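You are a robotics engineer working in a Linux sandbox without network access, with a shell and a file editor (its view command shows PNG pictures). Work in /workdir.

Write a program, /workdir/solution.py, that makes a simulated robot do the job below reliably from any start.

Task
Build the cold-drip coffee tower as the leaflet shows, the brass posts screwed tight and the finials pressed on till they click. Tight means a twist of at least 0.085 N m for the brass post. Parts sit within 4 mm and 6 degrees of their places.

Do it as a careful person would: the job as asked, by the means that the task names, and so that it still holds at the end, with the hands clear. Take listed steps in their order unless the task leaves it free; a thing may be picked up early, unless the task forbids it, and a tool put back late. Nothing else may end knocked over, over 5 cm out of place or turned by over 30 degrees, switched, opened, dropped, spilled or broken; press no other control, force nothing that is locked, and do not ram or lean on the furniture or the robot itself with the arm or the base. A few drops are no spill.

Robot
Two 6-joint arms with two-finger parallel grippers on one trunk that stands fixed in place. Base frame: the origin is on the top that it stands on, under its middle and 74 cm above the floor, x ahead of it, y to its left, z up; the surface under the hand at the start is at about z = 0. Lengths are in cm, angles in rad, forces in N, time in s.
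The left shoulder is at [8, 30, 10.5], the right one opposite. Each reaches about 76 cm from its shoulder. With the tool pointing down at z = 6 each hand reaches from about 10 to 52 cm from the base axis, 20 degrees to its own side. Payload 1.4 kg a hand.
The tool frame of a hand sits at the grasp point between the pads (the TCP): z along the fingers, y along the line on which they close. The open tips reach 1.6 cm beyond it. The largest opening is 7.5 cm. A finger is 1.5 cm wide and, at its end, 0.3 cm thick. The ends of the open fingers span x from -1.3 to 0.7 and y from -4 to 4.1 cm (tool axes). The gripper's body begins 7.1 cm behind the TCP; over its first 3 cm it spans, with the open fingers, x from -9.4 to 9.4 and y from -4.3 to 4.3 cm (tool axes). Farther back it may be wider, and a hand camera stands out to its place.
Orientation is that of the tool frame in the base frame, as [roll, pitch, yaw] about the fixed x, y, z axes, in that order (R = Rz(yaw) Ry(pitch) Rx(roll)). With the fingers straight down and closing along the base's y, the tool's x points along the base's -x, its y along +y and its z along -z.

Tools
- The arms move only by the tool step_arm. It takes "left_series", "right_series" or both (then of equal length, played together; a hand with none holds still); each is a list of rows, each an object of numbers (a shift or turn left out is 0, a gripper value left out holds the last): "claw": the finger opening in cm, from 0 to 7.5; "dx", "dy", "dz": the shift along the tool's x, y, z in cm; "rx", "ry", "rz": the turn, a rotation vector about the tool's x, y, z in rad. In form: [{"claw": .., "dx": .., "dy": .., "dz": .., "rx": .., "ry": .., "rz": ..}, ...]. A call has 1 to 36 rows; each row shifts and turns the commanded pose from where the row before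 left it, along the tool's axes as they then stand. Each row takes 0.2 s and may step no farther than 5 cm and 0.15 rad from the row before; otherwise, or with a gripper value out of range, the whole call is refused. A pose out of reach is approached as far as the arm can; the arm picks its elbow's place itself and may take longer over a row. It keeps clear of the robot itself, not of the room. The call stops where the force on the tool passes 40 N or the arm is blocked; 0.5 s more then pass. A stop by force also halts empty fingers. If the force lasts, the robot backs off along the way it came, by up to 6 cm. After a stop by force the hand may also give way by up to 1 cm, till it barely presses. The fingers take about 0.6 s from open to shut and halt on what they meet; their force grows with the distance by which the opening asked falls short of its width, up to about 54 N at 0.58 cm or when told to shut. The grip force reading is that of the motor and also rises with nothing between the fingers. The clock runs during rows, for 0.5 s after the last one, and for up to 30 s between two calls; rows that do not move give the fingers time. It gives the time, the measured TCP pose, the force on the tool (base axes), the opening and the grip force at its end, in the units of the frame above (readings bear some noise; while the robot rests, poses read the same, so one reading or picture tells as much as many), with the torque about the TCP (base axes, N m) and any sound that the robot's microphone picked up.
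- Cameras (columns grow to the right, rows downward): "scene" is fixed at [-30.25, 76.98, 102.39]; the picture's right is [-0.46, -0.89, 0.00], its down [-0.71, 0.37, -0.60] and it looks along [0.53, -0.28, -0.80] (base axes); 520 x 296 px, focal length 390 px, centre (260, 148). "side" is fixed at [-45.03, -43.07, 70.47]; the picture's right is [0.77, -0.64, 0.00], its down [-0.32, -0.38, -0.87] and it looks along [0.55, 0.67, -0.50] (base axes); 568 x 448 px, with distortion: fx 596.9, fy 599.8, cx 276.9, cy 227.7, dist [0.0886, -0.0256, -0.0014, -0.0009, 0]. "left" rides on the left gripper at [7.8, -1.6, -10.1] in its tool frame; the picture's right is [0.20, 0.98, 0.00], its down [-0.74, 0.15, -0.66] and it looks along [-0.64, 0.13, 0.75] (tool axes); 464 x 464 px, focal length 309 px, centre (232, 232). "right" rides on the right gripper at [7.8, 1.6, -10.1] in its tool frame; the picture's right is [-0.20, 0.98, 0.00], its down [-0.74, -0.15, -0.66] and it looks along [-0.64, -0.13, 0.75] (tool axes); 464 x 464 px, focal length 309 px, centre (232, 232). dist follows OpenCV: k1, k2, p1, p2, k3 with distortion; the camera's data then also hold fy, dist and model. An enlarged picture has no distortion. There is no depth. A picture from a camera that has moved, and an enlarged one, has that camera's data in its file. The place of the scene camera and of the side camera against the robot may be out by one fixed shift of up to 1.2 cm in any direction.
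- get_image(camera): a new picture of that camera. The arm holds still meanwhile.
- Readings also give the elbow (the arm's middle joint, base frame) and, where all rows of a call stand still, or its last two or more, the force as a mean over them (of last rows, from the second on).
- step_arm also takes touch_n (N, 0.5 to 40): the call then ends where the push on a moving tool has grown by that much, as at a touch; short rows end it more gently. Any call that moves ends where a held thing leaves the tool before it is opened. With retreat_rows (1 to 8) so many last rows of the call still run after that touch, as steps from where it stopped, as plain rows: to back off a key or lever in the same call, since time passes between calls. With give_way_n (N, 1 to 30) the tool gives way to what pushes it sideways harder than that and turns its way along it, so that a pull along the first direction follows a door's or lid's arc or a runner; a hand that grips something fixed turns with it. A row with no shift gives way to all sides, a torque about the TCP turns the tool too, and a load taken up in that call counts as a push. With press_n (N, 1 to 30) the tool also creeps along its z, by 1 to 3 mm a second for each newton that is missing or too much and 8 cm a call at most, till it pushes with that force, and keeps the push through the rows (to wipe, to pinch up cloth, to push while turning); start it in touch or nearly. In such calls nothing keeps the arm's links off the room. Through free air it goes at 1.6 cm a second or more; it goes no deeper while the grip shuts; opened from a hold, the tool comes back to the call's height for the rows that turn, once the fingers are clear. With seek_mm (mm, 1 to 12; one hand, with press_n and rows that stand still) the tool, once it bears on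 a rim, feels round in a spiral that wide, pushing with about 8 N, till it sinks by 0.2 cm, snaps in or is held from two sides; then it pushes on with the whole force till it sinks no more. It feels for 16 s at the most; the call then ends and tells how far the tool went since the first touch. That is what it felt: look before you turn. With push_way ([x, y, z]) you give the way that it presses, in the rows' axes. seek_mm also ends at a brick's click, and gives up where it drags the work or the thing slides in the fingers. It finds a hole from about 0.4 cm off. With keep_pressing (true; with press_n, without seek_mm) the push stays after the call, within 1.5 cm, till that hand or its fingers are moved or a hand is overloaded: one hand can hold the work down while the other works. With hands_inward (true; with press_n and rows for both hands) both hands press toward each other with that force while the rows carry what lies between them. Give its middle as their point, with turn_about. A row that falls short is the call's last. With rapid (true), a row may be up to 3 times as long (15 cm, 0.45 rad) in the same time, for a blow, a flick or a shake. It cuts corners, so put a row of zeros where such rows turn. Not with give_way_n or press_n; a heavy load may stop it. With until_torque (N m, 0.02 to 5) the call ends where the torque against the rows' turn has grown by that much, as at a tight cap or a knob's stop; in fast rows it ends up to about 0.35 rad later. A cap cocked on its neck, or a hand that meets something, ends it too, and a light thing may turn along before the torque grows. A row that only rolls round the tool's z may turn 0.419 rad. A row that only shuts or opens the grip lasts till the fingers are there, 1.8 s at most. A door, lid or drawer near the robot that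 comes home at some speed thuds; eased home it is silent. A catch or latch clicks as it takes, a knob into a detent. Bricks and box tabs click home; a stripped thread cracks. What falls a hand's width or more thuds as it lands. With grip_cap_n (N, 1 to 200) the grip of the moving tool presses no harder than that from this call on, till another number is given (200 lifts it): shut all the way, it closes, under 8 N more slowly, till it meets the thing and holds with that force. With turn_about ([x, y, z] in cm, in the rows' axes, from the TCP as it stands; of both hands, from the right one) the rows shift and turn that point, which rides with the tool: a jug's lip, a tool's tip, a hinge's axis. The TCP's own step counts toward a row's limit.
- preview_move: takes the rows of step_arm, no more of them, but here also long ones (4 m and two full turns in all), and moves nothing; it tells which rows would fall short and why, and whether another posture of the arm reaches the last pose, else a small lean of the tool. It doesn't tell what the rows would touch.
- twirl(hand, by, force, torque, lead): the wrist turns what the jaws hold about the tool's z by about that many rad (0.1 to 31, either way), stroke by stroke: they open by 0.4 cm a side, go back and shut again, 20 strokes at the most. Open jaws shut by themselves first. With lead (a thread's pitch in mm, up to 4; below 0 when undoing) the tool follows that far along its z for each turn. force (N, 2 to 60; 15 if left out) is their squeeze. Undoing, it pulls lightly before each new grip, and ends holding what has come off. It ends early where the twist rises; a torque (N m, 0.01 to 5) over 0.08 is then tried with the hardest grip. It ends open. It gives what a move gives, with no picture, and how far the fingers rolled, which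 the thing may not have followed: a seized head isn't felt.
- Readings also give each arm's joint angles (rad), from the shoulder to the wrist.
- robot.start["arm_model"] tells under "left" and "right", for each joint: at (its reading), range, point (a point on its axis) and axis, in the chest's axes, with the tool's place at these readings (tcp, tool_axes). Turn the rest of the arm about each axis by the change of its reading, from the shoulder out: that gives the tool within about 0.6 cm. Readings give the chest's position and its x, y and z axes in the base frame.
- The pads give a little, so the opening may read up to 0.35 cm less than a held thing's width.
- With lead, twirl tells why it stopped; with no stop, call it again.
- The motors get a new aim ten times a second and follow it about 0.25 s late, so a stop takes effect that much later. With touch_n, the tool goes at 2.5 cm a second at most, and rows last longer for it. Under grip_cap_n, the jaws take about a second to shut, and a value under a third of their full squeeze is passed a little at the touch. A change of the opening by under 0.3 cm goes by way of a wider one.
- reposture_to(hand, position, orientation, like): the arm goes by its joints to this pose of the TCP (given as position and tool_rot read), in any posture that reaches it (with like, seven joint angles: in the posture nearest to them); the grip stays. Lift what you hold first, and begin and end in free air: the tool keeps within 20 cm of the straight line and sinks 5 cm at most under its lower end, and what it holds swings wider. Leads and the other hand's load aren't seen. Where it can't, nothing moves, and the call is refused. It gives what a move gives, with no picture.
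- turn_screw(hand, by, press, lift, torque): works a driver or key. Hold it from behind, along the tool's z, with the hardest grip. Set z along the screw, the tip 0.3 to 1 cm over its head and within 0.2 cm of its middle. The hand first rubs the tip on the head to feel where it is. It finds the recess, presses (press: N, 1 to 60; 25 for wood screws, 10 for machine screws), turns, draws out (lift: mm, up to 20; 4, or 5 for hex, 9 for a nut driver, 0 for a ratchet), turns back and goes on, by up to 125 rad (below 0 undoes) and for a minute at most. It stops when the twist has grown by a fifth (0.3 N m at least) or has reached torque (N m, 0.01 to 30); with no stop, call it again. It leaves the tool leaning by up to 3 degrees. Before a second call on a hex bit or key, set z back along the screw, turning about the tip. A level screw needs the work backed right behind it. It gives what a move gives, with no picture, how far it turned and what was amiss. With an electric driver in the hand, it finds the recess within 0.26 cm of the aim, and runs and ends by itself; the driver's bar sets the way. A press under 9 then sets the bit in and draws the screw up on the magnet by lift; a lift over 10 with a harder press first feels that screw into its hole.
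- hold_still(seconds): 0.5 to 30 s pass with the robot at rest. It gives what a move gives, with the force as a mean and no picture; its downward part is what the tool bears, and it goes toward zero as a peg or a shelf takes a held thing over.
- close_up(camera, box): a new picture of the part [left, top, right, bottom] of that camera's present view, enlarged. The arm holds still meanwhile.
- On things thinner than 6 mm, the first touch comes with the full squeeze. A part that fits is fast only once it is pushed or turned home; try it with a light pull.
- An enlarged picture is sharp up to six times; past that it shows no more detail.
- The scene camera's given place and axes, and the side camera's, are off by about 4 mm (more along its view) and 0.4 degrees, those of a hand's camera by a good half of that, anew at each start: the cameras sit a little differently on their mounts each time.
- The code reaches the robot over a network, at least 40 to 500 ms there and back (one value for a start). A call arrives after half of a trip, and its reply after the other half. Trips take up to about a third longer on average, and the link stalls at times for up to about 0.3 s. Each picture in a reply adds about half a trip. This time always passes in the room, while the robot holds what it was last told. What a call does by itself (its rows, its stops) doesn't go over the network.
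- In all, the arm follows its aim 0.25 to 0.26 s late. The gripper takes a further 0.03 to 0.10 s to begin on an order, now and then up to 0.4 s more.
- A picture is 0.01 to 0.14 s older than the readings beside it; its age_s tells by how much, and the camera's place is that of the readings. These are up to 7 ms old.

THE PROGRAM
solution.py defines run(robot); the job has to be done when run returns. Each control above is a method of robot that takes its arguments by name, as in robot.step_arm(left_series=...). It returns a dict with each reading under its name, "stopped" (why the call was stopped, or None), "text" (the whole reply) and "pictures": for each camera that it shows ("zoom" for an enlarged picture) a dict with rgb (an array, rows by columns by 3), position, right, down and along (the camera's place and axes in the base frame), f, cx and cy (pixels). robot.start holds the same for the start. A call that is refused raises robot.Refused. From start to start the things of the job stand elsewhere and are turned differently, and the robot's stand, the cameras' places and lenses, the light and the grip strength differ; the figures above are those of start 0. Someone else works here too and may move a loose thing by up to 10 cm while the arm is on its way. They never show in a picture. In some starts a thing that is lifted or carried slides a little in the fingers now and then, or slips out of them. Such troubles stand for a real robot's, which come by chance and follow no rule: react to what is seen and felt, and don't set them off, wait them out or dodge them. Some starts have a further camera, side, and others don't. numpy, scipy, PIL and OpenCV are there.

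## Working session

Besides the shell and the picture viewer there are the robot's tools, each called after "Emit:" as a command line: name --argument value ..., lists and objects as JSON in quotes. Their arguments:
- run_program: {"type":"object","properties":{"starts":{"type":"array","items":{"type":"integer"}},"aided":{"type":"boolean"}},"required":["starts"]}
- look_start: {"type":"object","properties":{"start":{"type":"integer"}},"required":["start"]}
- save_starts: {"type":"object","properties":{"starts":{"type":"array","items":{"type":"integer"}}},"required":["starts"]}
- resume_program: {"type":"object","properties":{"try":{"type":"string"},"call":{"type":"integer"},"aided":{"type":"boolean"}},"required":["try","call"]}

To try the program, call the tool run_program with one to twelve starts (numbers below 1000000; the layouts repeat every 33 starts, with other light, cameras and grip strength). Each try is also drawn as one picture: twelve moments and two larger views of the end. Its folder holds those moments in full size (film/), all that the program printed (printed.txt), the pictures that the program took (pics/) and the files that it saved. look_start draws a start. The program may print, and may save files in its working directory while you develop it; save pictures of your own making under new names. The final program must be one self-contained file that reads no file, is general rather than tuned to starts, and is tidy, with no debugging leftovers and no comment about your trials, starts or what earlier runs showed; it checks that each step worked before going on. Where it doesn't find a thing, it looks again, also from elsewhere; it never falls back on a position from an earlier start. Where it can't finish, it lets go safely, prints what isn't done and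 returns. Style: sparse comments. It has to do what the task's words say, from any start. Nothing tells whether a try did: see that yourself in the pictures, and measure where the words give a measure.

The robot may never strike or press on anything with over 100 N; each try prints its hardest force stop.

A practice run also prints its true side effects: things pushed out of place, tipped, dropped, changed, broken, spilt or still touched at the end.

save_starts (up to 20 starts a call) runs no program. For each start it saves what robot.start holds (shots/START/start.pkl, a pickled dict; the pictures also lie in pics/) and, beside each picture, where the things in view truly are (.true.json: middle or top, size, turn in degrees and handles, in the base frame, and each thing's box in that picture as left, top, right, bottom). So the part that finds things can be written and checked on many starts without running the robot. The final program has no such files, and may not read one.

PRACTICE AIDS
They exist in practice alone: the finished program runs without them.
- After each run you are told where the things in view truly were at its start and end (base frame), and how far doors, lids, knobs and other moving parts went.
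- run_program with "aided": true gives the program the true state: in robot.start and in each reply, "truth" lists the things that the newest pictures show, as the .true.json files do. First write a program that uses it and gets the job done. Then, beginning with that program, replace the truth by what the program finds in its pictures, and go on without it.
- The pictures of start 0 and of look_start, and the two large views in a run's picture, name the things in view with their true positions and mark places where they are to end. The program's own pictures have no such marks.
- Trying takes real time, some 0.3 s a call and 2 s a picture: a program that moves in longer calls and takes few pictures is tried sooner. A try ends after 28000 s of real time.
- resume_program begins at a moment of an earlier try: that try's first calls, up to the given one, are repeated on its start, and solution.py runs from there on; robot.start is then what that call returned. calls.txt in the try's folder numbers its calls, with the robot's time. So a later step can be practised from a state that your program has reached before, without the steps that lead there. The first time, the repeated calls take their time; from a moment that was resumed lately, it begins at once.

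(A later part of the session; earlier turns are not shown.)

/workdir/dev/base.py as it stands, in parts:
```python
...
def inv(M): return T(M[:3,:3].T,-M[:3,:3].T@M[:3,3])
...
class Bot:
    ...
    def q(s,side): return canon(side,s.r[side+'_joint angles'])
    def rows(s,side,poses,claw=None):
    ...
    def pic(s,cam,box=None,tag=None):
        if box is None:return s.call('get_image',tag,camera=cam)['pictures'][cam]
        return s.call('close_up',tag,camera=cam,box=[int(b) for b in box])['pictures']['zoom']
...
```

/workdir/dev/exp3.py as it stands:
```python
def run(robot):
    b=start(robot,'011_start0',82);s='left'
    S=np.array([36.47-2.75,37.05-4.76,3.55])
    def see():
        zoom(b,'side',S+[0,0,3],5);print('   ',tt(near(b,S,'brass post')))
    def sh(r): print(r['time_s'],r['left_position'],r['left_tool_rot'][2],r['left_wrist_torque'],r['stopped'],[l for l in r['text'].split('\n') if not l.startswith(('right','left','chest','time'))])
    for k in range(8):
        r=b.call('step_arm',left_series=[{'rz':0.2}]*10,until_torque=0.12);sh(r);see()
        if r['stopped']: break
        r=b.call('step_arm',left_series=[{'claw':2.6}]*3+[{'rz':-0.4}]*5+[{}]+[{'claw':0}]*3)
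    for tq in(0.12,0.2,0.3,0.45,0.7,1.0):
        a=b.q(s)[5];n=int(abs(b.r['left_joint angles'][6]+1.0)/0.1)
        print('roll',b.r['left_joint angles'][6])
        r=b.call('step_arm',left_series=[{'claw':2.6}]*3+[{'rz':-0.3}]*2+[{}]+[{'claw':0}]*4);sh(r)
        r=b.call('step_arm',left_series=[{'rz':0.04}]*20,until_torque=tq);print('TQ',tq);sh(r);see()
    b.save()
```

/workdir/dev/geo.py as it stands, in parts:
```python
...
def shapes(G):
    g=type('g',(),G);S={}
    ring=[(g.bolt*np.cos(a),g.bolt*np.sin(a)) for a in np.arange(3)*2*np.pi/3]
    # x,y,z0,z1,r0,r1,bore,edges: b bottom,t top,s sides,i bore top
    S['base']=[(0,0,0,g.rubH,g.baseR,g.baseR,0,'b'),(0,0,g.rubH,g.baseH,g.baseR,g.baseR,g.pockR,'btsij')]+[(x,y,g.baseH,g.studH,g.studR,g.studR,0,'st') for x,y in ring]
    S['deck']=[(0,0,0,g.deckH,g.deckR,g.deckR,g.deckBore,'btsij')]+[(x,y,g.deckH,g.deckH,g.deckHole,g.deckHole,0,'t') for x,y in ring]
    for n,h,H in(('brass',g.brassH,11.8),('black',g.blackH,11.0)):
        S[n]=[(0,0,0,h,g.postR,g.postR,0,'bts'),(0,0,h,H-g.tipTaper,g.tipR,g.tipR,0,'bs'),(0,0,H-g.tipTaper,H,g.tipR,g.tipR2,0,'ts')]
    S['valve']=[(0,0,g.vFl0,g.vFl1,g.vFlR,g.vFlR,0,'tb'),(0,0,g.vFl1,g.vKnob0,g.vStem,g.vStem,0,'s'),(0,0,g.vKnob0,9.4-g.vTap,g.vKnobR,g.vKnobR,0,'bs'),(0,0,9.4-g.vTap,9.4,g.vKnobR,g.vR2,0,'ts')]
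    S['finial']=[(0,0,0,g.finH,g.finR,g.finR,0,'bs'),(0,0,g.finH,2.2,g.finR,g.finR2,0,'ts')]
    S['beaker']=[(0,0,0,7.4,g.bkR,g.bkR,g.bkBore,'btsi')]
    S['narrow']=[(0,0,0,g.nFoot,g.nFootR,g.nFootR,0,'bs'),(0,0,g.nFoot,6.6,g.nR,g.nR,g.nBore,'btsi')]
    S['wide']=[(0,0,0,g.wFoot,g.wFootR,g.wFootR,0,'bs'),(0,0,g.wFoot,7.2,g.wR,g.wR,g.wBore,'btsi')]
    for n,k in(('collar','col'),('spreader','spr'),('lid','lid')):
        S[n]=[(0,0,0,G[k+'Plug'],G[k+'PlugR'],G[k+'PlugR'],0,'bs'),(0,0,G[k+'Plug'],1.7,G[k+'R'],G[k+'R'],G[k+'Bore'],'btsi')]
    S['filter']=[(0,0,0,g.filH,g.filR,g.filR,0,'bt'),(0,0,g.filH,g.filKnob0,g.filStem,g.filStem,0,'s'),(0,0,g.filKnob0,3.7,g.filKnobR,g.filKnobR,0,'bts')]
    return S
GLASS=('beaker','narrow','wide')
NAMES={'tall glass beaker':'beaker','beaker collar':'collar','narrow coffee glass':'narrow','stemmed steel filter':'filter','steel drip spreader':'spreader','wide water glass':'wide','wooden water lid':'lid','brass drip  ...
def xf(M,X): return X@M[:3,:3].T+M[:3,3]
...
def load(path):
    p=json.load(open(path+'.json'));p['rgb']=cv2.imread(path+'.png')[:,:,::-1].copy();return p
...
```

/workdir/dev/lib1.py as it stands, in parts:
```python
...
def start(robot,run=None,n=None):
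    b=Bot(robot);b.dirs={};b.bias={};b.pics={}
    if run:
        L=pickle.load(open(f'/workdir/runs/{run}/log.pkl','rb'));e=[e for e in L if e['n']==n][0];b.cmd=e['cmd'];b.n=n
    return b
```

View /workdir/my/a.png

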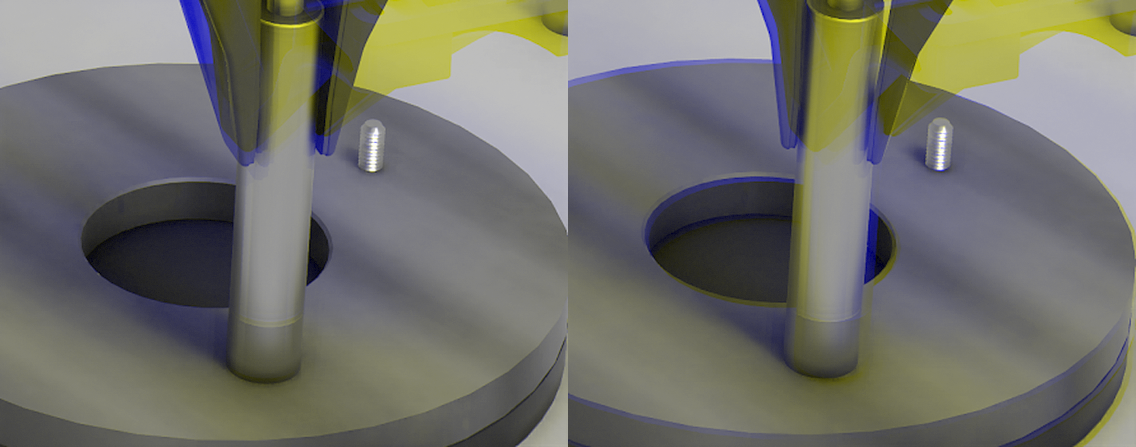

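```bash
cd /workdir; python - <<'E'
import cv2,glob,numpy as np,pickle
ims=[]
for S in [0,1,2,3,4,5,6,7,8,9,11,12]:
    fs=sorted(glob.glob(f'runs/009_start{S}/pics/*_right.png'))
    im=cv2.imread(fs[-2])[:330];cv2.putText(im,str(S),(3,24),0,0.8,(0,255,255),2);ims.append(im)
M=np.vstack([np.hstack(ims[i:i+4]) for i in(0,4,8)]);cv2.imwrite('my/a.png',M)
E
```

```text
(no output)
```

View /workdir/my/a.png

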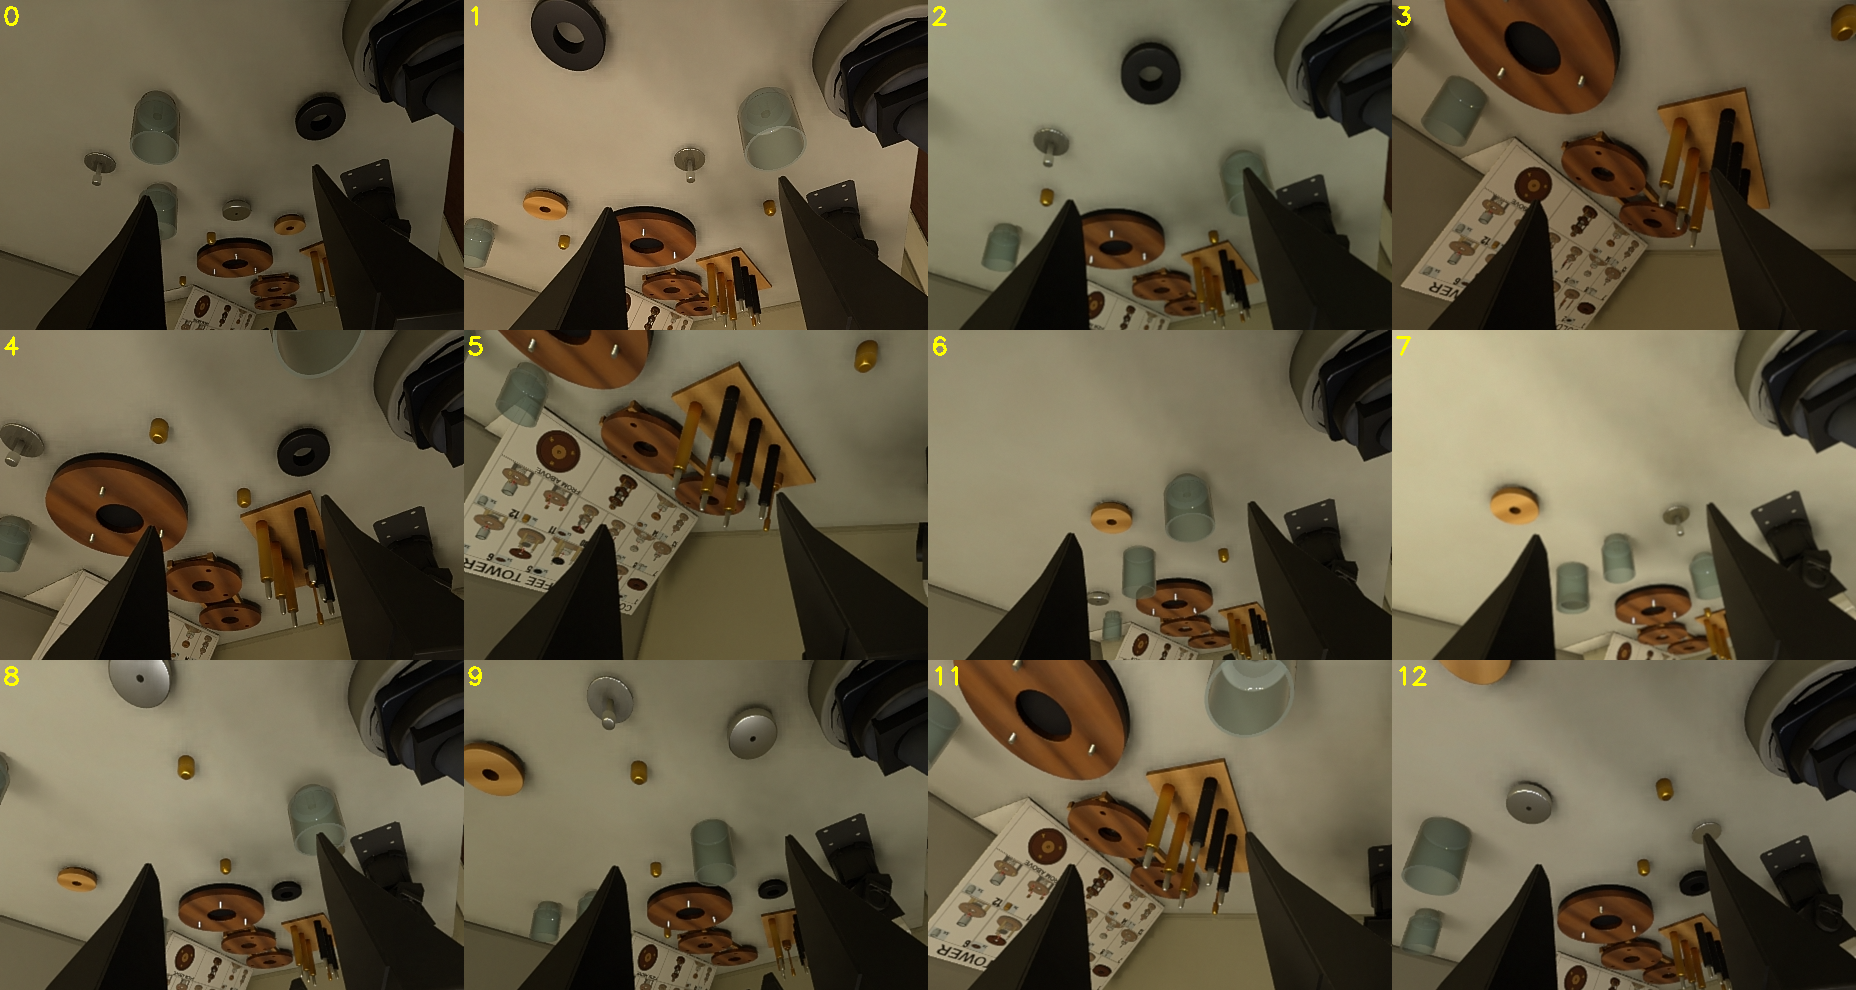

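```bash
mkdir -p /workdir/src; cd /workdir; cat > src/a_geom.py <<'E'
"""Builds the cold-drip coffee tower.

Every part is a known solid of revolution. One Kalman filter holds the poses of the parts, the cameras and the
errors of both arms, and is corrected by matching the parts' outlines to edges in the pictures. Each part is
looked at, gripped, lined up by sight over its seat, set down by feel and checked. Lengths are in cm.
"""
import itertools

import cv2
import numpy as np
from numpy.linalg import norm
from scipy.linalg import block_diag
from scipy.optimize import linear_sum_assignment
from scipy.spatial import ConvexHull
from scipy.spatial.transform import Rotation

DEG = np.pi / 180
UP = np.array([0.0, 0.0, 1.0])


# ---------------------------------------------------------------- rigid motions

def rot(vector):
    return cv2.Rodrigues(np.array(vector, float))[0]


def rotvec(R):
    return Rotation.from_matrix(R).as_rotvec()


def rx(a):
    c, s = np.cos(a), np.sin(a)
    return np.array([[1, 0, 0], [0, c, -s], [0, s, c]])


def ry(a):
    c, s = np.cos(a), np.sin(a)
    return np.array([[c, 0, s], [0, 1, 0], [-s, 0, c]])


def rz(a):
    c, s = np.cos(a), np.sin(a)
    return np.array([[c, -s, 0], [s, c, 0], [0, 0, 1]])


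def frame(R=np.eye(3), p=(0, 0, 0)):
    M = np.eye(4)
    M[:3, :3], M[:3, 3] = R, p
    return M


def at(p, yaw=0.0):
    return frame(rz(yaw), p)


def inverse(M):
    return frame(M[:3, :3].T, -M[:3, :3].T @ M[:3, 3])


def apply(M, X):
    return np.asarray(X, float) @ M[:3, :3].T + M[:3, 3]


def raised(M, height):
    return frame(M[:3, :3], M[:3, 3] + UP * height)


def about(point, vector):
    R = rot(vector)
    return frame(R, point - R @ point)


def between(A, B, u):
    return frame(A[:3, :3] @ rot(u * rotvec(A[:3, :3].T @ B[:3, :3])), A[:3, 3] + u * (B[:3, 3] - A[:3, 3]))


def skew(p):
    return np.array([[0, -p[2], p[1]], [p[2], 0, -p[0]], [-p[1], p[0], 0]])


def adjoint(M):
    """Carries a small motion (shift, turn) from the frame M to the frame that M is given in."""
    A = np.zeros((6, 6))
    A[:3, :3] = A[3:, 3:] = M[:3, :3]
    A[:3, 3:] = skew(M[:3, 3]) @ M[:3, :3]
    return A


def wrap(angle, period=2 * np.pi):
    return (angle + period / 2) % period - period / 2


def yaw_of(M):
    return np.arctan2(M[1, 0], M[0, 0])


def tilt_of(M):
    return np.arccos(np.clip(M[2, 2], -1, 1))


def unit(v):
    return v / (norm(v, axis=-1, keepdims=True) + 1e-12)


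def circle(radius, count):
    a = np.arange(count) * 2 * np.pi / count
    return radius * np.c_[np.cos(a), np.sin(a)]


# ---------------------------------------------------------------- the arms

SIDES = {'left': 1, 'right': -1}
WRIST_TO_TOOL = np.array([[0, 0, 1.0], [0, 1, 0], [-1, 0, 0]])
TCP_OFFSET = np.array([4.4, 0, 16.63])
UPPER_ARM, FOREARM, WRIST = 26.4, np.array([24.5, 0, 6.0]), 7.4
LIMITS = np.array([[-2.58, 2.58], [-1.535, 2.059], [-1.535, 1.483], [-1.535, 1.535], [-1.535, 1.535], [-2.059, 2.059]])
OPEN = 7.5


def foot_of(side):
    return np.array([6, 30.0 * SIDES[side], 10.5])


def links(side, q):
    """The frames of the six joints and of the tool."""
    turns = (rz(q[0]), ry(q[1]), ry(q[2]), ry(q[3]), rz(q[4]), rx(q[5]), WRIST_TO_TOOL)
    shifts = (foot_of(side), (2, 0, 0), (0, 0, UPPER_ARM), FOREARM, (WRIST, 0, 0), (0, 0, 0), WRIST_TO_TOOL @ TCP_OFFSET)
    return list(itertools.accumulate(map(frame, turns, shifts), np.matmul))


def joint_twists(frames):
    axes = np.array([M[:3, k] for M, k in zip(frames, (2, 1, 1, 1, 2, 0))])
    return np.c_[np.cross([M[:3, 3] for M in frames[:6]], axes), axes].T


def joints_for(side, M):
    """The joint angles that put the tool at M, or None."""
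    w = M[:3, 3] - M[:3, :3] @ TCP_OFFSET - foot_of(side)
    swing = np.arctan2(w[1], w[0])
    N = rz(-swing) @ M[:3, :3] @ WRIST_TO_TOOL.T
    pitch = np.arctan2(-N[2, 0], N[0, 0])
    u, v = np.hypot(w[0], w[1]) - 2 - WRIST * np.cos(pitch), w[2] + WRIST * np.sin(pitch)
    d = np.hypot(u, v)
    c = (UPPER_ARM ** 2 + d * d - FOREARM @ FOREARM) / (2 * UPPER_ARM * d)
    if abs(c) > 1:
        return None
    shoulder = np.arctan2(u, v) - np.arccos(c)
    fore = np.arctan2(UPPER_ARM * np.cos(shoulder) - v, u - UPPER_ARM * np.sin(shoulder)) + np.arctan2(FOREARM[2], FOREARM[0])
    return np.array([swing, shoulder, fore - shoulder, pitch - fore, np.arcsin(np.clip(N[1, 0], -1, 1)),
                     np.arctan2(-N[1, 2], N[1, 1])])


def slack(q):
    return -1.0 if q is None else min((q - LIMITS[:, 0]).min(), (LIMITS[:, 1] - q).min())


def hand_pose(p, heading, lean):
    """The tool at p with its closing line level and its fingers leaning towards heading."""
    return frame(rz(heading) @ ry(np.pi / 2 - lean) @ WRIST_TO_TOOL, p)


def bearing(side, p):
    return np.arctan2(*(np.asarray(p)[:2] - foot_of(side)[:2])[::-1])


class Block:
    """A convex piece of the robot or the room."""

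    def __init__(self, corners):
        self.corners = np.array(corners, float)
        self.planes = np.unique(np.round(ConvexHull(self.corners).equations, 5), axis=0)

    def distance(self, X):
        return (X @ self.planes[:, :3].T + self.planes[:, 3]).max(1)

    def hides(self, X, eye, margin):
        a = X @ self.planes[:, :3].T + self.planes[:, 3] - margin
        b = self.planes[:, :3] @ eye + self.planes[:, 3] - margin
        with np.errstate(all='ignore'):
            t = a / (a - b)
        enter, leave = np.where(a > 0, t, 0).max(1), np.where(b > 0, t, 1).min(1)
        return (enter < leave) & ~((a > 0) & (b > 0)).any(1)


def box(x, y, z):
    return list(itertools.product(x, y, z))


def rod(a, b, radius):
    a, b = np.array(a, float), np.array(b, float)
    across = np.linalg.svd((b - a)[None])[2][1:]
    return [p + r for p in (a, b) for r in circle(radius * 1.05, 8) @ across]


def finger(sign):
    tip, waist, root = box((-0.6, 0.7), (0, 0.3), [1.6]), box((-3.2, 0.7), (0, 0.8), [-1.1]), box((-8.6, 0.7), (0.1, 2.7), [-6.3])
    return [Block(np.array(piece) * [1, sign, 1]) for piece in (tip + waist, waist + root)]


FINGERS = {1: finger(1), -1: finger(-1)}
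PALM = [Block(box((-9.4, 1.0), (-4.8, 4.8), (-9.0, -6.3))), Block(rod((-4.4, 0, -9), (-4.4, 0, -20), 3.4))]
HAND_CAMERA = {side: [Block(box((7.3, 10.2), (-1.6 * s - 1.4, -1.6 * s + 1.4), (-12.7, -9.7))),
                      Block(rod((0, 0, -9), (8.7, -1.6 * s, -11.6), 0.9))] for side, s in SIDES.items()}
LINK_BLOCKS = [Block(rod((0, 0, -10.4), (1, 0, 3.6), 4.8)), Block(box((-3.6, 3.6), (-4.2, 4.2), (0, 30))),
               Block(box((-3.5, 8), (-4.2, 4.2), (-3.6, 8.5)) + box([27.5], (-3.6, 3.6), (2.8, 9.4))),
               Block(box((-2, 11), (-4.4, 4.4), (-3.4, 7)))]


def arm_blocks(side, frames, width):
    """The pieces of an arm, each with its frame."""
    tool = frames[6]
    pieces = [(block, tool @ at((0, sign * width / 2, 0))) for sign in (1, -1) for block in FINGERS[sign]]
    return pieces + [(block, tool) for block in PALM + HAND_CAMERA[side]] + list(zip(LINK_BLOCKS, frames))


MAST = [Block(rod((0, 0, 0), (0, 0, 9), 5.8)), Block(rod((0, 0, 6), (-20, 0, 45), 3.0)), Block(rod((-20, 0, 42), (-20, 0, 95), 3.0))]


# ---------------------------------------------------------------- the parts

def solid(z0, z1, r0, r1=None, bore=0.0, edges='bts', xy=(0, 0)):
    """A frustum. Its edges that show: b bottom, t top, s sides, i top of the bore, j bottom of the bore."""
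    return (*xy, z0, z1, r0, r0 if r1 is None else r1, bore, edges)


def post(shoulder):
    return [solid(0, shoulder, 0.85), solid(shoulder, shoulder + 1.77, 0.4, edges='bs'),
            solid(shoulder + 1.77, shoulder + 2.2, 0.4, 0.23, edges='ts')]


def cap(radius, bore):
    return [solid(0, 0.7, radius - 0.4, bore=bore, edges='bs'), solid(0.7, 1.7, radius, bore=bore, edges='btsi')]


def footed_glass(radius, foot, height):
    return [solid(0, foot, 1.72, edges='bs'), solid(foot, height, radius, bore=radius - 0.25, edges='btsi')]


BOLTS = circle(5.5, 3)
SHAPES = {
    'base': [solid(0, 1.25, 8.6, edges='b'), solid(1.25, 2.4, 8.6, bore=2.92, edges='btsij')]
    + [solid(2.4, 3.55, 0.29, edges='s', xy=xy) for xy in BOLTS],
    'deck': [solid(0, 1.0, 7.0, bore=2.0, edges='btsij')] + [solid(1.0, 1.0, 0.47, edges='t', xy=xy) for xy in BOLTS],
    'brass': post(9.6),
    'black': post(8.8),
    'valve': [solid(0, 1.7, 0.3, edges='s'), solid(1.7, 2.15, 0.9, edges='bt'), solid(2.15, 7.5, 0.26, edges='s'),
              solid(7.5, 9.0, 0.49, edges='bs'), solid(9.0, 9.4, 0.49, 0.3, edges='ts')],
    'finial': [solid(0, 1.55, 0.9, edges='bs'), solid(1.55, 2.2, 0.9, 0.51, edges='ts')],
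    'beaker': [solid(0, 7.4, 2.8, bore=2.55, edges='btsi')],
    'narrow': footed_glass(2.4, 1.55, 6.6),
    'wide': footed_glass(2.9, 1.75, 7.2),
    'collar': cap(2.8, 1.2),
    'spreader': cap(2.4, 0.28),
    'lid': cap(2.9, 0.71),
    'filter': [solid(0, 0.3, 2.0, edges='bt'), solid(0.3, 2.6, 0.32, edges='s'), solid(2.6, 3.7, 0.54)],
}
GLASSES = ('beaker', 'narrow', 'wide')
HEIGHT = {kind: max(s[3] for s in shape) for kind, shape in SHAPES.items()}
RADIUS = {kind: max(s[4] for s in shape) for kind, shape in SHAPES.items()}


def outline(kind, eye, focal, gap):
    """Points on the edges that a part shows to the eye (in its own frame), and the edges' directions there."""
    points, ways = [], []
    for x, y, z0, z1, r0, r1, bore, edges in SHAPES[kind]:
        d = eye - [x, y, (z0 + z1) / 2]
        per_cm, level = focal / norm(d) / gap, np.hypot(d[0], d[1])
        for edge in edges:
            if edge == 's':
                cosine = ((r0 + r1) / 2 + (r1 - r0) / (z1 - z0) * d[2]) / level
                if abs(cosine) > 0.95:
                    continue
                count = int(np.clip((z1 - z0) * per_cm * level / norm(d), 1, 40))
                u = (np.arange(count)[:, None] + 0.5) / count * 0.9 + 0.05
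                for a in np.arctan2(d[1], d[0]) + np.array([-1, 1]) * np.arccos(cosine):
                    low = np.array([x + r0 * np.cos(a), y + r0 * np.sin(a), z0])
                    way = np.array([x + r1 * np.cos(a), y + r1 * np.sin(a), z1]) - low
                    points.append(low + u * way)
                    ways.append(np.tile(unit(way), (count, 1)))
            else:
                r, z = {'b': (r0, z0), 't': (r1, z1), 'i': (bore, z1), 'j': (bore, z0)}[edge]
                ring = circle(1, int(np.clip(6.3 * r * per_cm, 6, 140)))
                points.append(np.c_[[x, y] + r * ring, np.full(len(ring), z)])
                ways.append(np.c_[-ring[:, 1], ring[:, 0], np.zeros(len(ring))])
    return np.vstack(points), np.vstack(ways)


def hidden_by(kind, X, eye, margin=0.03):
    """Which points the part hides from the eye (all in its own frame)."""
    hidden, D = np.zeros(len(X), bool), eye - X
    for x, y, z0, z1, r0, r1, bore, _ in SHAPES[kind]:
        if z1 == z0:
            continue
        P, r = X[:, :2] - [x, y], min(r0, r1) - margin
        with np.errstate(all='ignore'):
            ta, tb = (z0 + margin - X[:, 2]) / D[:, 2], (z1 - margin - X[:, 2]) / D[:, 2]
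            a, b = (D[:, :2] ** 2).sum(1), (P * D[:, :2]).sum(1)
            root = np.sqrt(b * b - a * ((P * P).sum(1) - r * r))
            enter = np.maximum(np.maximum(np.minimum(ta, tb), (-b - root) / a), 0)
            leave = np.minimum(np.minimum(np.maximum(ta, tb), (-b + root) / a), 1)
            through = enter < leave
            if bore:
                ends = [norm(P + D[:, :2] * t[:, None], axis=1) for t in (enter, leave)]
                through &= np.maximum(*ends) > bore + margin
        hidden |= through
    return hidden
E
cat > src/b_est.py <<'E'


# ---------------------------------------------------------------- the estimate

class Filter:
    """The mean and covariance of everything that is not known exactly."""

    def __init__(self):
        self.x, self.P = np.zeros(0), np.zeros((0, 0))

    def grow(self, sigma):
        block = slice(len(self.x), len(self.x) + len(sigma))
        self.x, self.P = np.r_[self.x, np.zeros(len(sigma))], block_diag(self.P, np.diag(np.square(sigma)))
        return block

    def measure(self, G, residual, sigma):
        gain = self.P @ G.T @ np.linalg.inv(G @ self.P @ G.T + np.diag(np.square(sigma)))
        self.x, self.P = self.x + gain @ residual, self.P - gain @ G @ self.P

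    def fade(self, block, keep, sigma):
        """Keeps that share of what is known of a block and adds fresh uncertainty."""
        self.x[block] *= keep
        self.P[block] *= np.reshape(keep, (-1, 1))
        self.P[:, block] *= keep
        self.P[block, block] += np.diag(np.square(sigma))


def spread(xy, z, tilt, yaw):
    return np.array([xy, xy, z, tilt * DEG, tilt * DEG, yaw * DEG])


class Node:
    """A rigid thing, with an uncertain pose in its parent's frame."""

    def __init__(self, est, kind, local, sigma, parent=None):
        self.est, self.kind, self.local, self.parent = est, kind, local, parent
        self.block = est.grow(sigma)

    def relative(self):
        x = self.est.x[self.block]
        return self.local @ frame(rot(x[3:]), x[:3])

    def pose(self):
        return self.parent.pose() @ self.relative() if self.parent else self.relative()

    def position(self):
        return self.pose()[:3, 3]

    def jacobian(self):
        J = self.parent.jacobian() if self.parent else np.zeros((6, len(self.est.x)))
        J[:, self.block] += adjoint(self.pose())
        return J

    def loosen(self, sigma):
        self.est.fade(self.block, 1.0, sigma)

    def reset(self, parent, local, sigma):
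        self.parent, self.local = parent, local
        self.est.fade(self.block, 0.0, sigma)

    def attach(self, parent):
        """Changes the parent and keeps the pose, with all that is known of it."""
        M, J = self.pose(), self.jacobian()
        F = np.eye(len(self.est.x))
        F[self.block] = adjoint(inverse(M)) @ (J - parent.jacobian() if parent else J)
        self.est.P = F @ self.est.P @ F.T
        self.est.x[self.block] = 0
        self.parent, self.local = parent, inverse(parent.pose()) @ M if parent else M

    def motion_against(self, other, M):
        """How the state moves this node against the other, as a small motion of the frame M."""
        return adjoint(inverse(M)) @ (self.jacobian() - other.jacobian() if other else self.jacobian())


# ---------------------------------------------------------------- pictures

class Picture:
    def __init__(self, camera, data):
        self.camera, self.rgb = camera, np.asarray(data['rgb'], np.float32)
        self.focal = np.array([data['f'], data.get('fy', data['f'])])
        self.centre, self.size = np.array([data['cx'], data['cy']]), np.array(self.rgb.shape[1::-1])
        self.smooth = cv2.GaussianBlur(self.rgb, (0, 0), 0.7)
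        self.levels = {}

    def project(self, X, C=None):
        """Pixels and depths of points."""
        c = apply(inverse(self.camera.pose() if C is None else C), X)
        return c[..., :2] / np.maximum(c[..., 2:], 0.1) * self.focal + self.centre, c[..., 2]

    def on_plane(self, uv, z):
        C = self.camera.pose()
        rays = np.c_[(uv - self.centre) / self.focal, np.ones(len(uv))] @ C[:3, :3].T
        return C[:3, 3] + rays * ((z - C[2, 3]) / np.minimum(rays[:, 2], -1e-3))[:, None]

    def inside(self, uv, border=3):
        return ((uv > border) & (uv < self.size - border)).all(-1)

    def steps(self, uv, normal, reach):
        """The offsets and strengths of the clearest edges across each point of an outline."""
        s = np.arange(-reach - 1, reach + 1.01, 0.5)
        along, profile = normal[:, ::-1] * [1, -1], 0
        for k in (-1.2, 0, 1.2):
            at_ = ((uv + k * along - 0.5)[:, None] + s[:, None] * normal[:, None]).astype(np.float32)
            profile = profile + cv2.remap(self.smooth, at_, None, cv2.INTER_LINEAR, borderMode=cv2.BORDER_REPLICATE) / 3
        g = norm(profile[:, 2:] - profile[:, :-2], axis=2)
        a, b, c = g[:, :-2], g[:, 1:-1], g[:, 2:]
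        strength = np.where((b >= a) & (b > c), b * b / (b * b + (2 + 0.025 * profile[:, 2:-2].mean(2)) ** 2), 0)
        offset = s[2:-2] + 0.25 * (a - c) / np.minimum(a - 2 * b + c, -1e-6)
        rank = strength * (1 + 0.05 * np.log1p(b))
        best = np.argsort(-rank, axis=1)[:, :4]
        return np.take_along_axis(offset, best, 1), np.take_along_axis(strength, best, 1)

    def edge_maps(self, scale):
        """Edge strength by direction (eight of them), in a copy of the picture shrunk by scale."""
        if scale not in self.levels:
            small = cv2.resize(self.rgb, None, fx=1 / scale, fy=1 / scale, interpolation=cv2.INTER_AREA)
            small = cv2.GaussianBlur(small, (0, 0), 0.9)
            gx, gy = cv2.Sobel(small, -1, 1, 0) / 8, cv2.Sobel(small, -1, 0, 1) / 8
            xx, xy, yy = (gx * gx).sum(2), (gx * gy).sum(2), (gy * gy).sum(2)
            floor = xx + yy + (2 + 0.025 * small.mean(2)) ** 2
            self.levels[scale] = np.array([np.maximum((xx - yy) * np.float32(np.cos(a)) + 2 * xy * np.float32(np.sin(a)), 0) / floor
                                           for a in np.arange(8) * np.pi / 4])
        return self.levels[scale]


def direction_bin(normal):
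    return np.round(np.arctan2(normal[..., 1], normal[..., 0]) * 8 / np.pi).astype(int) % 8


class Outline:
    """The edges of one part that one picture should show."""

    def __init__(self, picture, part, others, blocks, gap=3.5):
        self.picture, self.part = picture, part
        C, self.M = picture.camera.pose(), part.pose()
        eye = C[:3, 3]
        own_eye = apply(inverse(self.M), eye)
        local, way = outline(part.kind, own_eye, picture.focal[0], gap)
        X = apply(self.M, local)
        uv, depth = picture.project(X, C)
        shown = ~hidden_by(part.kind, local, own_eye)
        self.whole = shown.sum()
        keep = np.flatnonzero(shown & picture.inside(uv) & (depth > 2))
        for other, M in others:
            if other is not part and other.kind not in GLASSES and len(keep) and self.may_hide(other, M, eye):
                A = inverse(M)
                keep = keep[~hidden_by(other.kind, apply(A, X[keep]), apply(A, eye))]
        for block, M in blocks:
            if len(keep):
                A = inverse(M)
                keep = keep[~block.hides(apply(A, X[keep]), apply(A, eye), 0.12)]
        X, self.uv, depth = X[keep], uv[keep], depth[keep]
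        along = unit(picture.project(X + 0.01 * way[keep] @ self.M[:3, :3].T, C)[0] - self.uv)
        self.normal = along[:, ::-1] * [-1, 1]
        across = self.normal * picture.focal
        pull = np.c_[across, -((self.uv - picture.centre) * self.normal).sum(1)] / depth[:, None] @ C[:3, :3].T
        self.middle = X.mean(0) if len(X) else self.M[:3, 3]
        self.rows = np.c_[pull, np.cross(X - self.middle, pull)]
        self.G = part.motion_against(picture.camera, at(self.middle))
        self.ray = self.middle - eye
        self.quality = 0.0

    def may_hide(self, other, M, eye):
        mine, theirs = apply(self.M, UP * HEIGHT[self.part.kind] / 2) - eye, apply(M, UP * HEIGHT[other.kind] / 2) - eye
        sizes = [np.hypot(RADIUS[kind], HEIGHT[kind] / 2) for kind in (self.part.kind, other.kind)]
        return norm(unit(mine) - unit(theirs)) < 1.3 * (sizes[0] / norm(mine) + sizes[1] / norm(theirs))

    def model_error(self):
        pixel = norm(self.ray) / self.picture.focal[0]
        size = np.hypot(RADIUS[self.part.kind], HEIGHT[self.part.kind] / 2)
        sideways = np.hypot(0.01, 0.15 * pixel)
        shift = sideways ** 2 * np.eye(3) + np.outer(self.ray, self.ray) * (sideways / size) ** 2
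        return block_diag(shift, np.eye(3) * (sideways / size) ** 2)

    def pixel_jacobian(self):
        C = self.picture.camera.pose()
        c = self.ray @ C[:3, :3]
        return np.c_[np.eye(2), -c[:2] / c[2]] * self.picture.focal[:, None] / c[2] @ C[:3, :3].T @ self.G[:3]

    def best_shift(self, covariance):
        """Where the whole outline fits best, within three sigma of where it is expected."""
        reach = min(3 * np.sqrt(np.linalg.eigvalsh(covariance)[1]) + 2, 200)
        size = self.uv.std(0).min()
        scale = 2 ** int(np.clip(np.log2(max(min(reach / 8, size / 4), 1)), 0, 3))
        n = int(reach / scale) + 1
        maps = np.pad(self.picture.edge_maps(scale), ((0, 0), (n + 1, n + 1), (n + 1, n + 1)))
        score = sum(maps[k, y + 1:y + 2 * n + 2, x + 1:x + 2 * n + 2]
                    for (x, y), k in zip((self.uv / scale).astype(int), direction_bin(self.normal))) / len(self.uv)
        shifts = np.stack(np.meshgrid(*[np.arange(-n, n + 1.0) * scale] * 2), -1)
        distance = (shifts @ np.linalg.inv(covariance + np.eye(2) * scale ** 2) * shifts).sum(-1)
        best = np.unravel_index(np.argmax(score - 0.01 * distance), score.shape)
        return shifts[best], score[best], scale


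def fit_outlines(est, make, prior, reaches):
    """Moves the state till the outlines lie on edges. Returns them, with the covariance that follows."""
    x0, P0 = prior
    for reach in reaches:
        lines = make()
        if not lines:
            return [], P0
        G = np.vstack([line.G for line in lines])
        S = G @ P0 @ G.T + block_diag(*[line.model_error() for line in lines])
        mean, d = G @ (x0 - est.x), np.zeros(len(G))
        steps = [line.picture.steps(line.uv, line.normal, reach) for line in lines]
        for width in np.geomspace(reach / 2, 0.8, 7):
            H, b = [], []
            for line, (offset, strength), move in zip(lines, steps, d.reshape(-1, 6)):
                miss = offset - (line.rows @ move)[:, None]
                weight = strength * np.exp(-0.5 * (miss / width) ** 2)
                line.quality = weight.max(1).mean()
                weight = weight / (weight.sum(1, keepdims=True) + 0.25) / (0.9 * width) ** 2
                H.append(line.rows.T * weight.sum(1) @ line.rows)
                b.append(line.rows.T @ (weight * miss).sum(1))
            H = block_diag(*H)
            K = np.linalg.inv(np.eye(len(G)) + H @ S)
            pull = K @ (np.concatenate(b) + H @ (d - mean))
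            d = mean + S @ pull
        est.x = x0 + P0 @ G.T @ pull
    P = P0 - P0 @ G.T @ K @ H @ G @ P0
    return lines, (P + P.T) / 2


def track(est, pairs, parts, blocks, least=0.3):
    """Corrects the estimate by (picture, part) pairs. Returns the outlines; those under least were not used."""
    def outlines(chosen):
        others = [(part, part.pose()) for part in parts]
        lines = [Outline(picture, part, others, blocks) for picture, part in chosen]
        return [line for line in lines if len(line.uv) >= 8]

    prior = est.x.copy(), est.P.copy()
    for line in sorted(outlines(pairs), key=lambda line: -len(line.uv)):
        for line in outlines([(line.picture, line.part)]):
            G = line.pixel_jacobian()
            covariance = G @ est.P @ G.T
            if np.trace(covariance) > 1.5 ** 2:
                shift, score, scale = line.best_shift(covariance)
                if score > least:
                    est.measure(G, shift, [scale, scale])
    lines, P = fit_outlines(est, lambda: outlines(pairs), prior, (7, 3))
    good = [line for line in lines if line.quality >= least]
    if len(good) < len(lines):
        again, P = fit_outlines(est, lambda: outlines([(line.picture, line.part) for line in good]), prior, (3,))
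        lines = again + [line for line in lines if line not in good]
        if not again:
            est.x = prior[0]
    est.P = P
    return lines
E
cat > dev/off.py <<'E'
import sys,json,pickle,glob,time
for f in ('a_geom','b_est'): exec(open(f'/workdir/src/{f}.py').read())
np.set_printoptions(precision=3,suppress=True,linewidth=190)
NAMES={'tall glass beaker':'beaker','beaker collar':'collar','narrow coffee glass':'narrow','stemmed steel filter':'filter','steel drip spreader':'spreader','wide water glass':'wide','wooden water lid':'lid','brass drip valve':'valve','round deck':'deck','black post':'black','brass post':'brass','brass finial':'finial'}
def canon(side,q):
    s=SIDES[side];return np.array([-s*q[0],q[1],q[3]-np.pi/2,q[4],s*(q[5]-np.pi/2),-s*q[6]])
def campose(p): return frame(np.array([p['right'],p['down'],p['along']]).T,p['position'])
def loadrun(run):
    L=pickle.load(open(f'/workdir/runs/{run}/log.pkl','rb'));out=[]
    fs=[f for f in sorted(glob.glob(f'/workdir/runs/{run}/pics/*.png')) if not f.split('/')[-1].startswith('000')]
    es=[e for e in L if e['r']['pics']];assert len(fs)==len(es)
    truth={}
    for e,f in zip(es,fs):
        d=dict(list(e['r']['pics'].values())[0]);d['rgb']=cv2.imread(f)[:,:,::-1].copy();d['cam']=e['kw']['camera'];d['tag']=e['tag'];d['file']=f
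        d['q']={s:canon(s,e['last'][s+'_joint angles']) for s in SIDES};d['w']={s:e['last'][s+'_width'] for s in SIDES};out.append(d)
        for t in e['r'].get('truth') or []:
            k=NAMES.get(t['name'],t['name'])
            if not any(k==a[0] and np.hypot(a[1]-t['centre'][0],a[2]-t['centre'][1])<1 for a in truth): truth[(k,*t['centre'][:2])]=t
    return out,truth
def draw(pic,lines,sc=2,blocks=()):
    im=cv2.resize(pic.rgb[:,:,::-1],None,fx=sc,fy=sc,interpolation=cv2.INTER_CUBIC)
    im=np.ascontiguousarray(np.clip(255*(np.clip(im,0,255)/255.)**0.75,0,255).astype(np.uint8))
    for l in lines:
        if l.picture is not pic: continue
        for x,y in l.uv: cv2.circle(im,(int((x*sc-.5)*16),int((y*sc-.5)*16)),10,(0,255,0) if l.quality>.3 else (0,0,255),-1,cv2.LINE_AA,4)
        cv2.putText(im,'%s %.2f'%(l.part.kind[:4],l.quality),tuple(int(v) for v in l.uv.max(0)*sc),0,0.4,(255,255,0),1)
    for b,M in blocks:
        uv,z=pic.project(apply(M,b.corners))
        if z.min()>1: cv2.polylines(im,[cv2.convexHull((uv*sc).astype(np.int32))],True,(255,0,255),1)
    return im
def blocks_of(d): return [p for s in SIDES for p in arm_blocks(s,links(s,d['q'][s]),d['w'][s])]+[(b,np.eye(4)) for b in MAST]
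E
cat > my/t1.py <<'E'
exec(open('/workdir/dev/off.py').read())
ims=[]
for S in (1,4):
    pics,truth=loadrun(f'009_start{S}');print(sorted(truth))
    for d in pics[:2]:
        est=Filter();cam=Node(est,'cam',campose(d),spread(1,1,.4,.4));p=Picture(cam,d)
        ims.append(cv2.resize(draw(p,[],2,blocks_of(d)),(960,int(960*p.size[1]/p.size[0])))[:640])
cv2.imwrite('/workdir/my/a.png',np.vstack([np.hstack(ims[0::2]),np.hstack(ims[1::2])]))
E
python my/t1.py
```

```text
[('beaker', 50.5, 21.7), ('black', 26.2, 33.3), ('black', 26.3, 38.8), ('black', 26.5, 44.3), ('brass', 31.8, 33.2), ('brass', 31.9, 38.7), ('brass', 32.1, 44.2), ('collar', 22.2, -13.9), ('deck', 44.1, 37.7), ('deck', 45.1, 54.7), ('filter', 21.0, 4.4), ('finial', 12.1, 39.8), ('finial', 15.0, 19.3), ('lid', 42.9, 1.1), ('narrow', 56.7, 0.0), ('spreader', 47.9, -22.6), ('valve', 29.4, 50.7), ('wide', 10.4, 1.0)]
[('beaker', 7.8, -11.4), ('black', 17.0, 10.6), ('black', 17.7, 16.0), ('black', 18.3, 21.5), ('brass', 22.6, 9.9), ('brass', 23.2, 15.4), ('collar', 13.1, 1.7), ('deck', 38.7, 17.6), ('deck', 43.6, 33.9), ('filter', 37.1, -15.7), ('finial', 18.1, 35.6), ('finial', 22.0, 4.0), ('lid', 45.0, -22.1), ('narrow', 51.4, -9.1), ('spreader', 19.1, -41.8), ('valve', 21.8, 27.7), ('wide', 47.7, -31.7)]
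```

View /workdir/my/a.png

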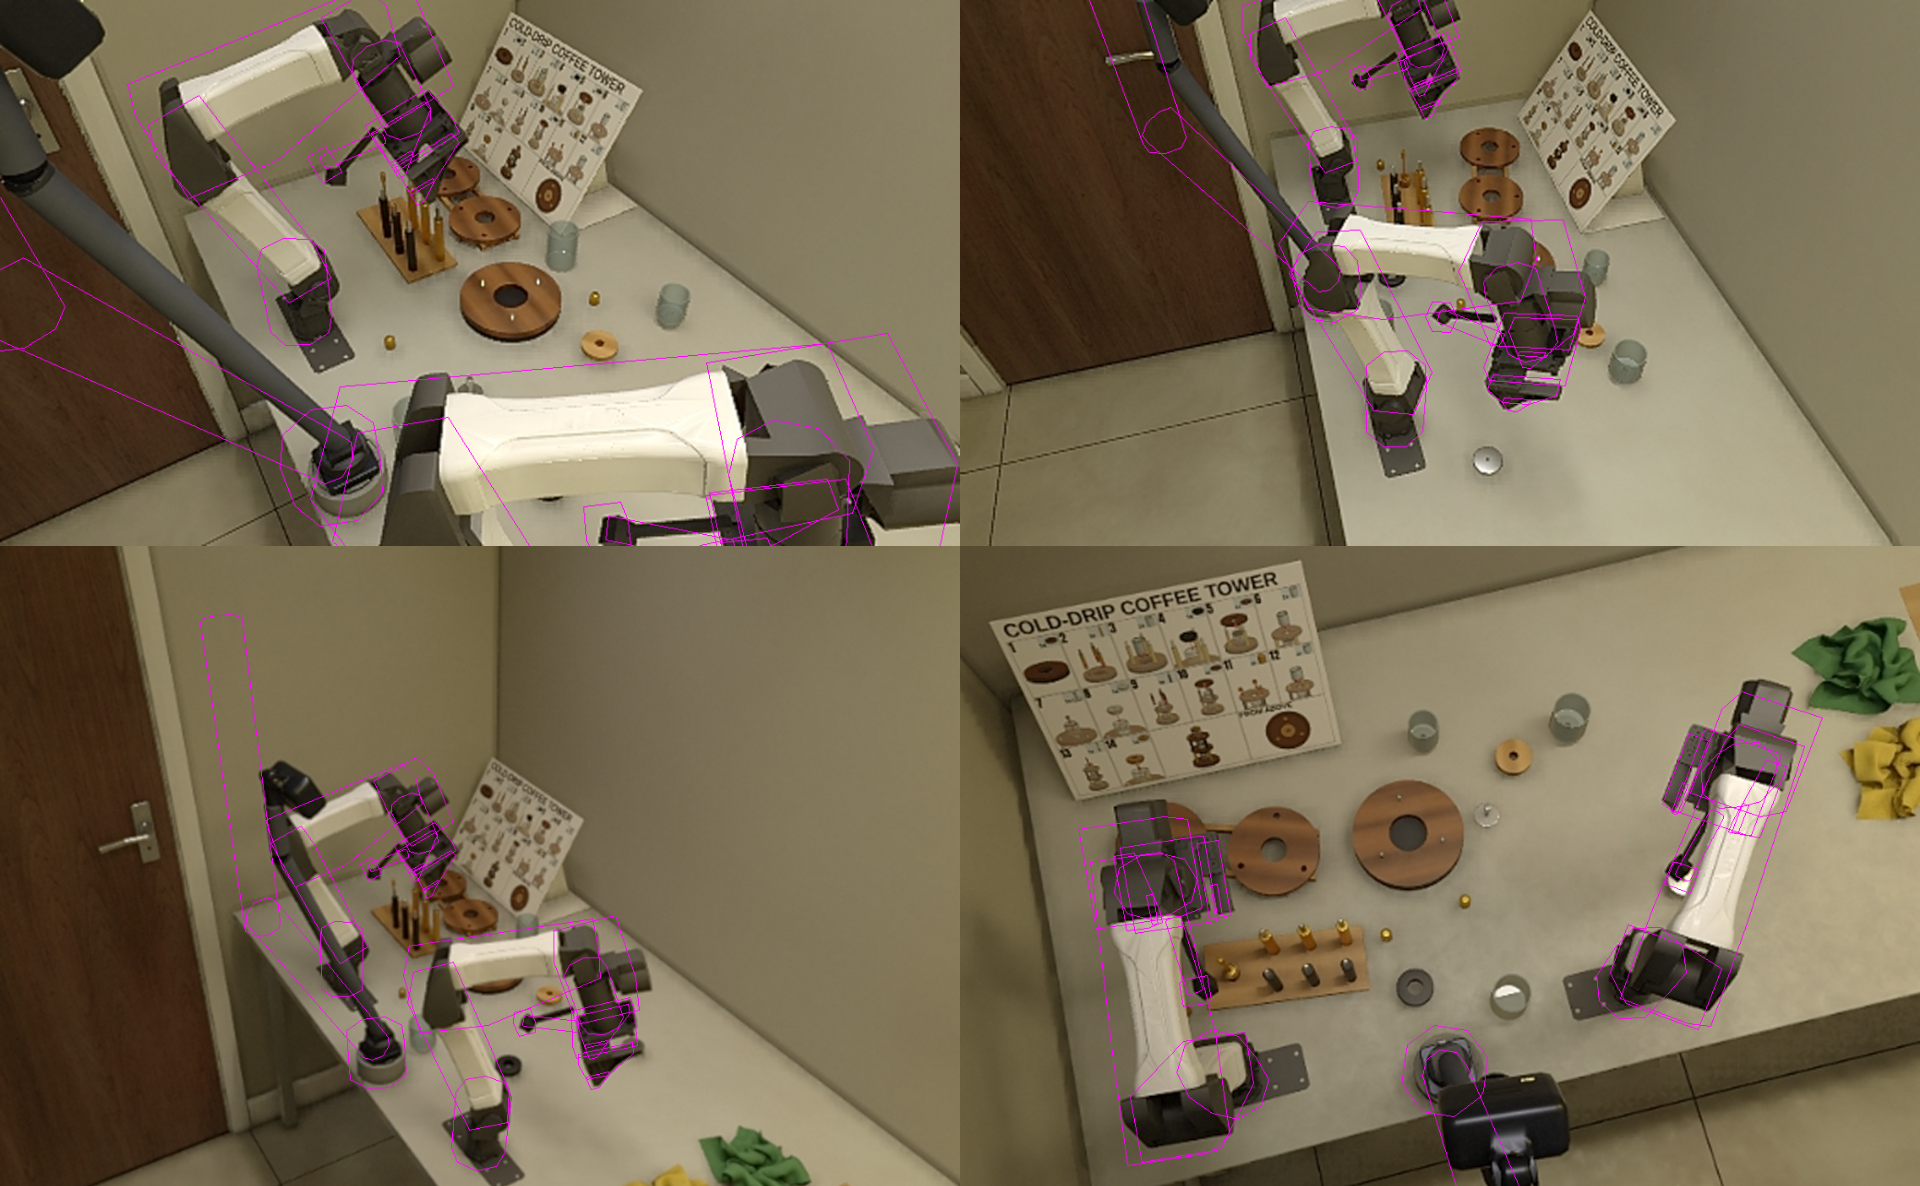

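```bash
cd /workdir; cat > my/t2.py <<'E'
exec(open('/workdir/dev/off.py').read())
def ray(d,uv):
    C=campose(d);r=C[:3,:3]@np.r_[(np.array(uv)-[d['cx'],d['cy']])/d['f'],1];return C[:3,3],unit(r)
def tri(rs):
    A=sum(np.eye(3)-np.outer(r,r) for c,r in rs);return np.linalg.solve(A,sum((np.eye(3)-np.outer(r,r))@c for c,r in rs))
p1,_=loadrun('009_start1');p4,_=loadrun('009_start4');a=520/960;b=568/960
print('knee',tri([ray(p1[0],(30*a,180*a)),ray(p4[0],(208*a,65*a)),ray(p1[1],(278*b,(855-546)*b))]))
print('mastfoot',tri([ray(p1[0],(338*a,440*a)),ray(p4[0],(360*a,250*a)),ray(p1[1],(378*b,(1035-546)*b))]))
print('cam',tri([ray(p1[0],(40*a,30*a)),ray(p4[0],(230*a,5*a)),ray(p1[1],(297*b,(787-546)*b))]))
for n,u,v in[('TL',(513,12),(494,757)),('TR',(642,91),(584,818)),('BR',(546,232),(528,922))]:
    print(1,n,tri([ray(p1[0],np.array(u)*a),ray(p1[1],(np.array(v)-[0,546])*b)]))
for n,u,v in[('TL',(1590,11),(990,620)),('TR',(1676,121),(1302,561)),('BR',(1586,231),(1341,744)),('BL',(1518,120),(1077,799))]:
    print(4,n,tri([ray(p4[0],(np.array(u)-[960,0])*a),ray(p4[1],(np.array(v)-[960,546])*b)]))
# top views
ims=[]
lay=json.load(open('/workdir/my/layouts.json'))
for S in list(range(10))+[43]+list(range(11,33)):
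    st=pickle.load(open(f'/workdir/shots/{S}/start.pkl','rb'));best=None
    for c in('scene','side'):
        d=st['pictures'][c];C=campose(d);q=apply(inverse(C),[58,50,0]);u=q[:2]/q[2]*d['f']+[d['cx'],d['cy']];H,W=d['rgb'].shape[:2]
        sc=min(u[0],u[1],W-u[0],H-u[1],60)*d['f']/q[2]*(C[2,3]/norm(q))**2
        if best is None or sc>best[0]: best=(sc,d,C)
    _,d,C=best;ys,xs=np.meshgrid(np.arange(110,-20,-0.5),np.arange(90,-12,-0.5))
    q=apply(inverse(C),np.dstack([xs,ys,0*xs]));u=(q[...,:2]/q[...,2:]*d['f']+[d['cx'],d['cy']]).astype(np.float32)
    im=cv2.remap(d['rgb'][:,:,::-1].copy(),u,None,cv2.INTER_LINEAR);im=np.clip(255*(im/255.)**0.7,0,255).astype(np.uint8)
    for y in(30,-30): cv2.circle(im,(int((110-y)*2),int((90-6)*2)),3,(0,0,255),-1)
    cv2.putText(im,str(S),(3,18),0,0.6,(0,255,255),2);ims.append(im)
ims+=[ims[0]*0]*2
cv2.imwrite('/workdir/my/a.png',np.vstack([np.hstack(ims[i:i+7]) for i in range(0,35,7)]))
E
python my/t2.py
```

```text
knee [-15.555   0.363  53.985]
mastfoot [ 0.15  -0.854 11.512]
cam [-10.772   0.553  63.649]
1 TL [78.069 78.441 21.326]
1 TR [68.24  24.184 28.24 ]
1 BR [52.654 25.154  3.818]
4 TL [69.841 45.593 26.779]
4 TR [68.809  2.986 27.144]
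4 BR [54.14   3.134  1.547]
4 BL [54.748 45.348 -0.034]
```

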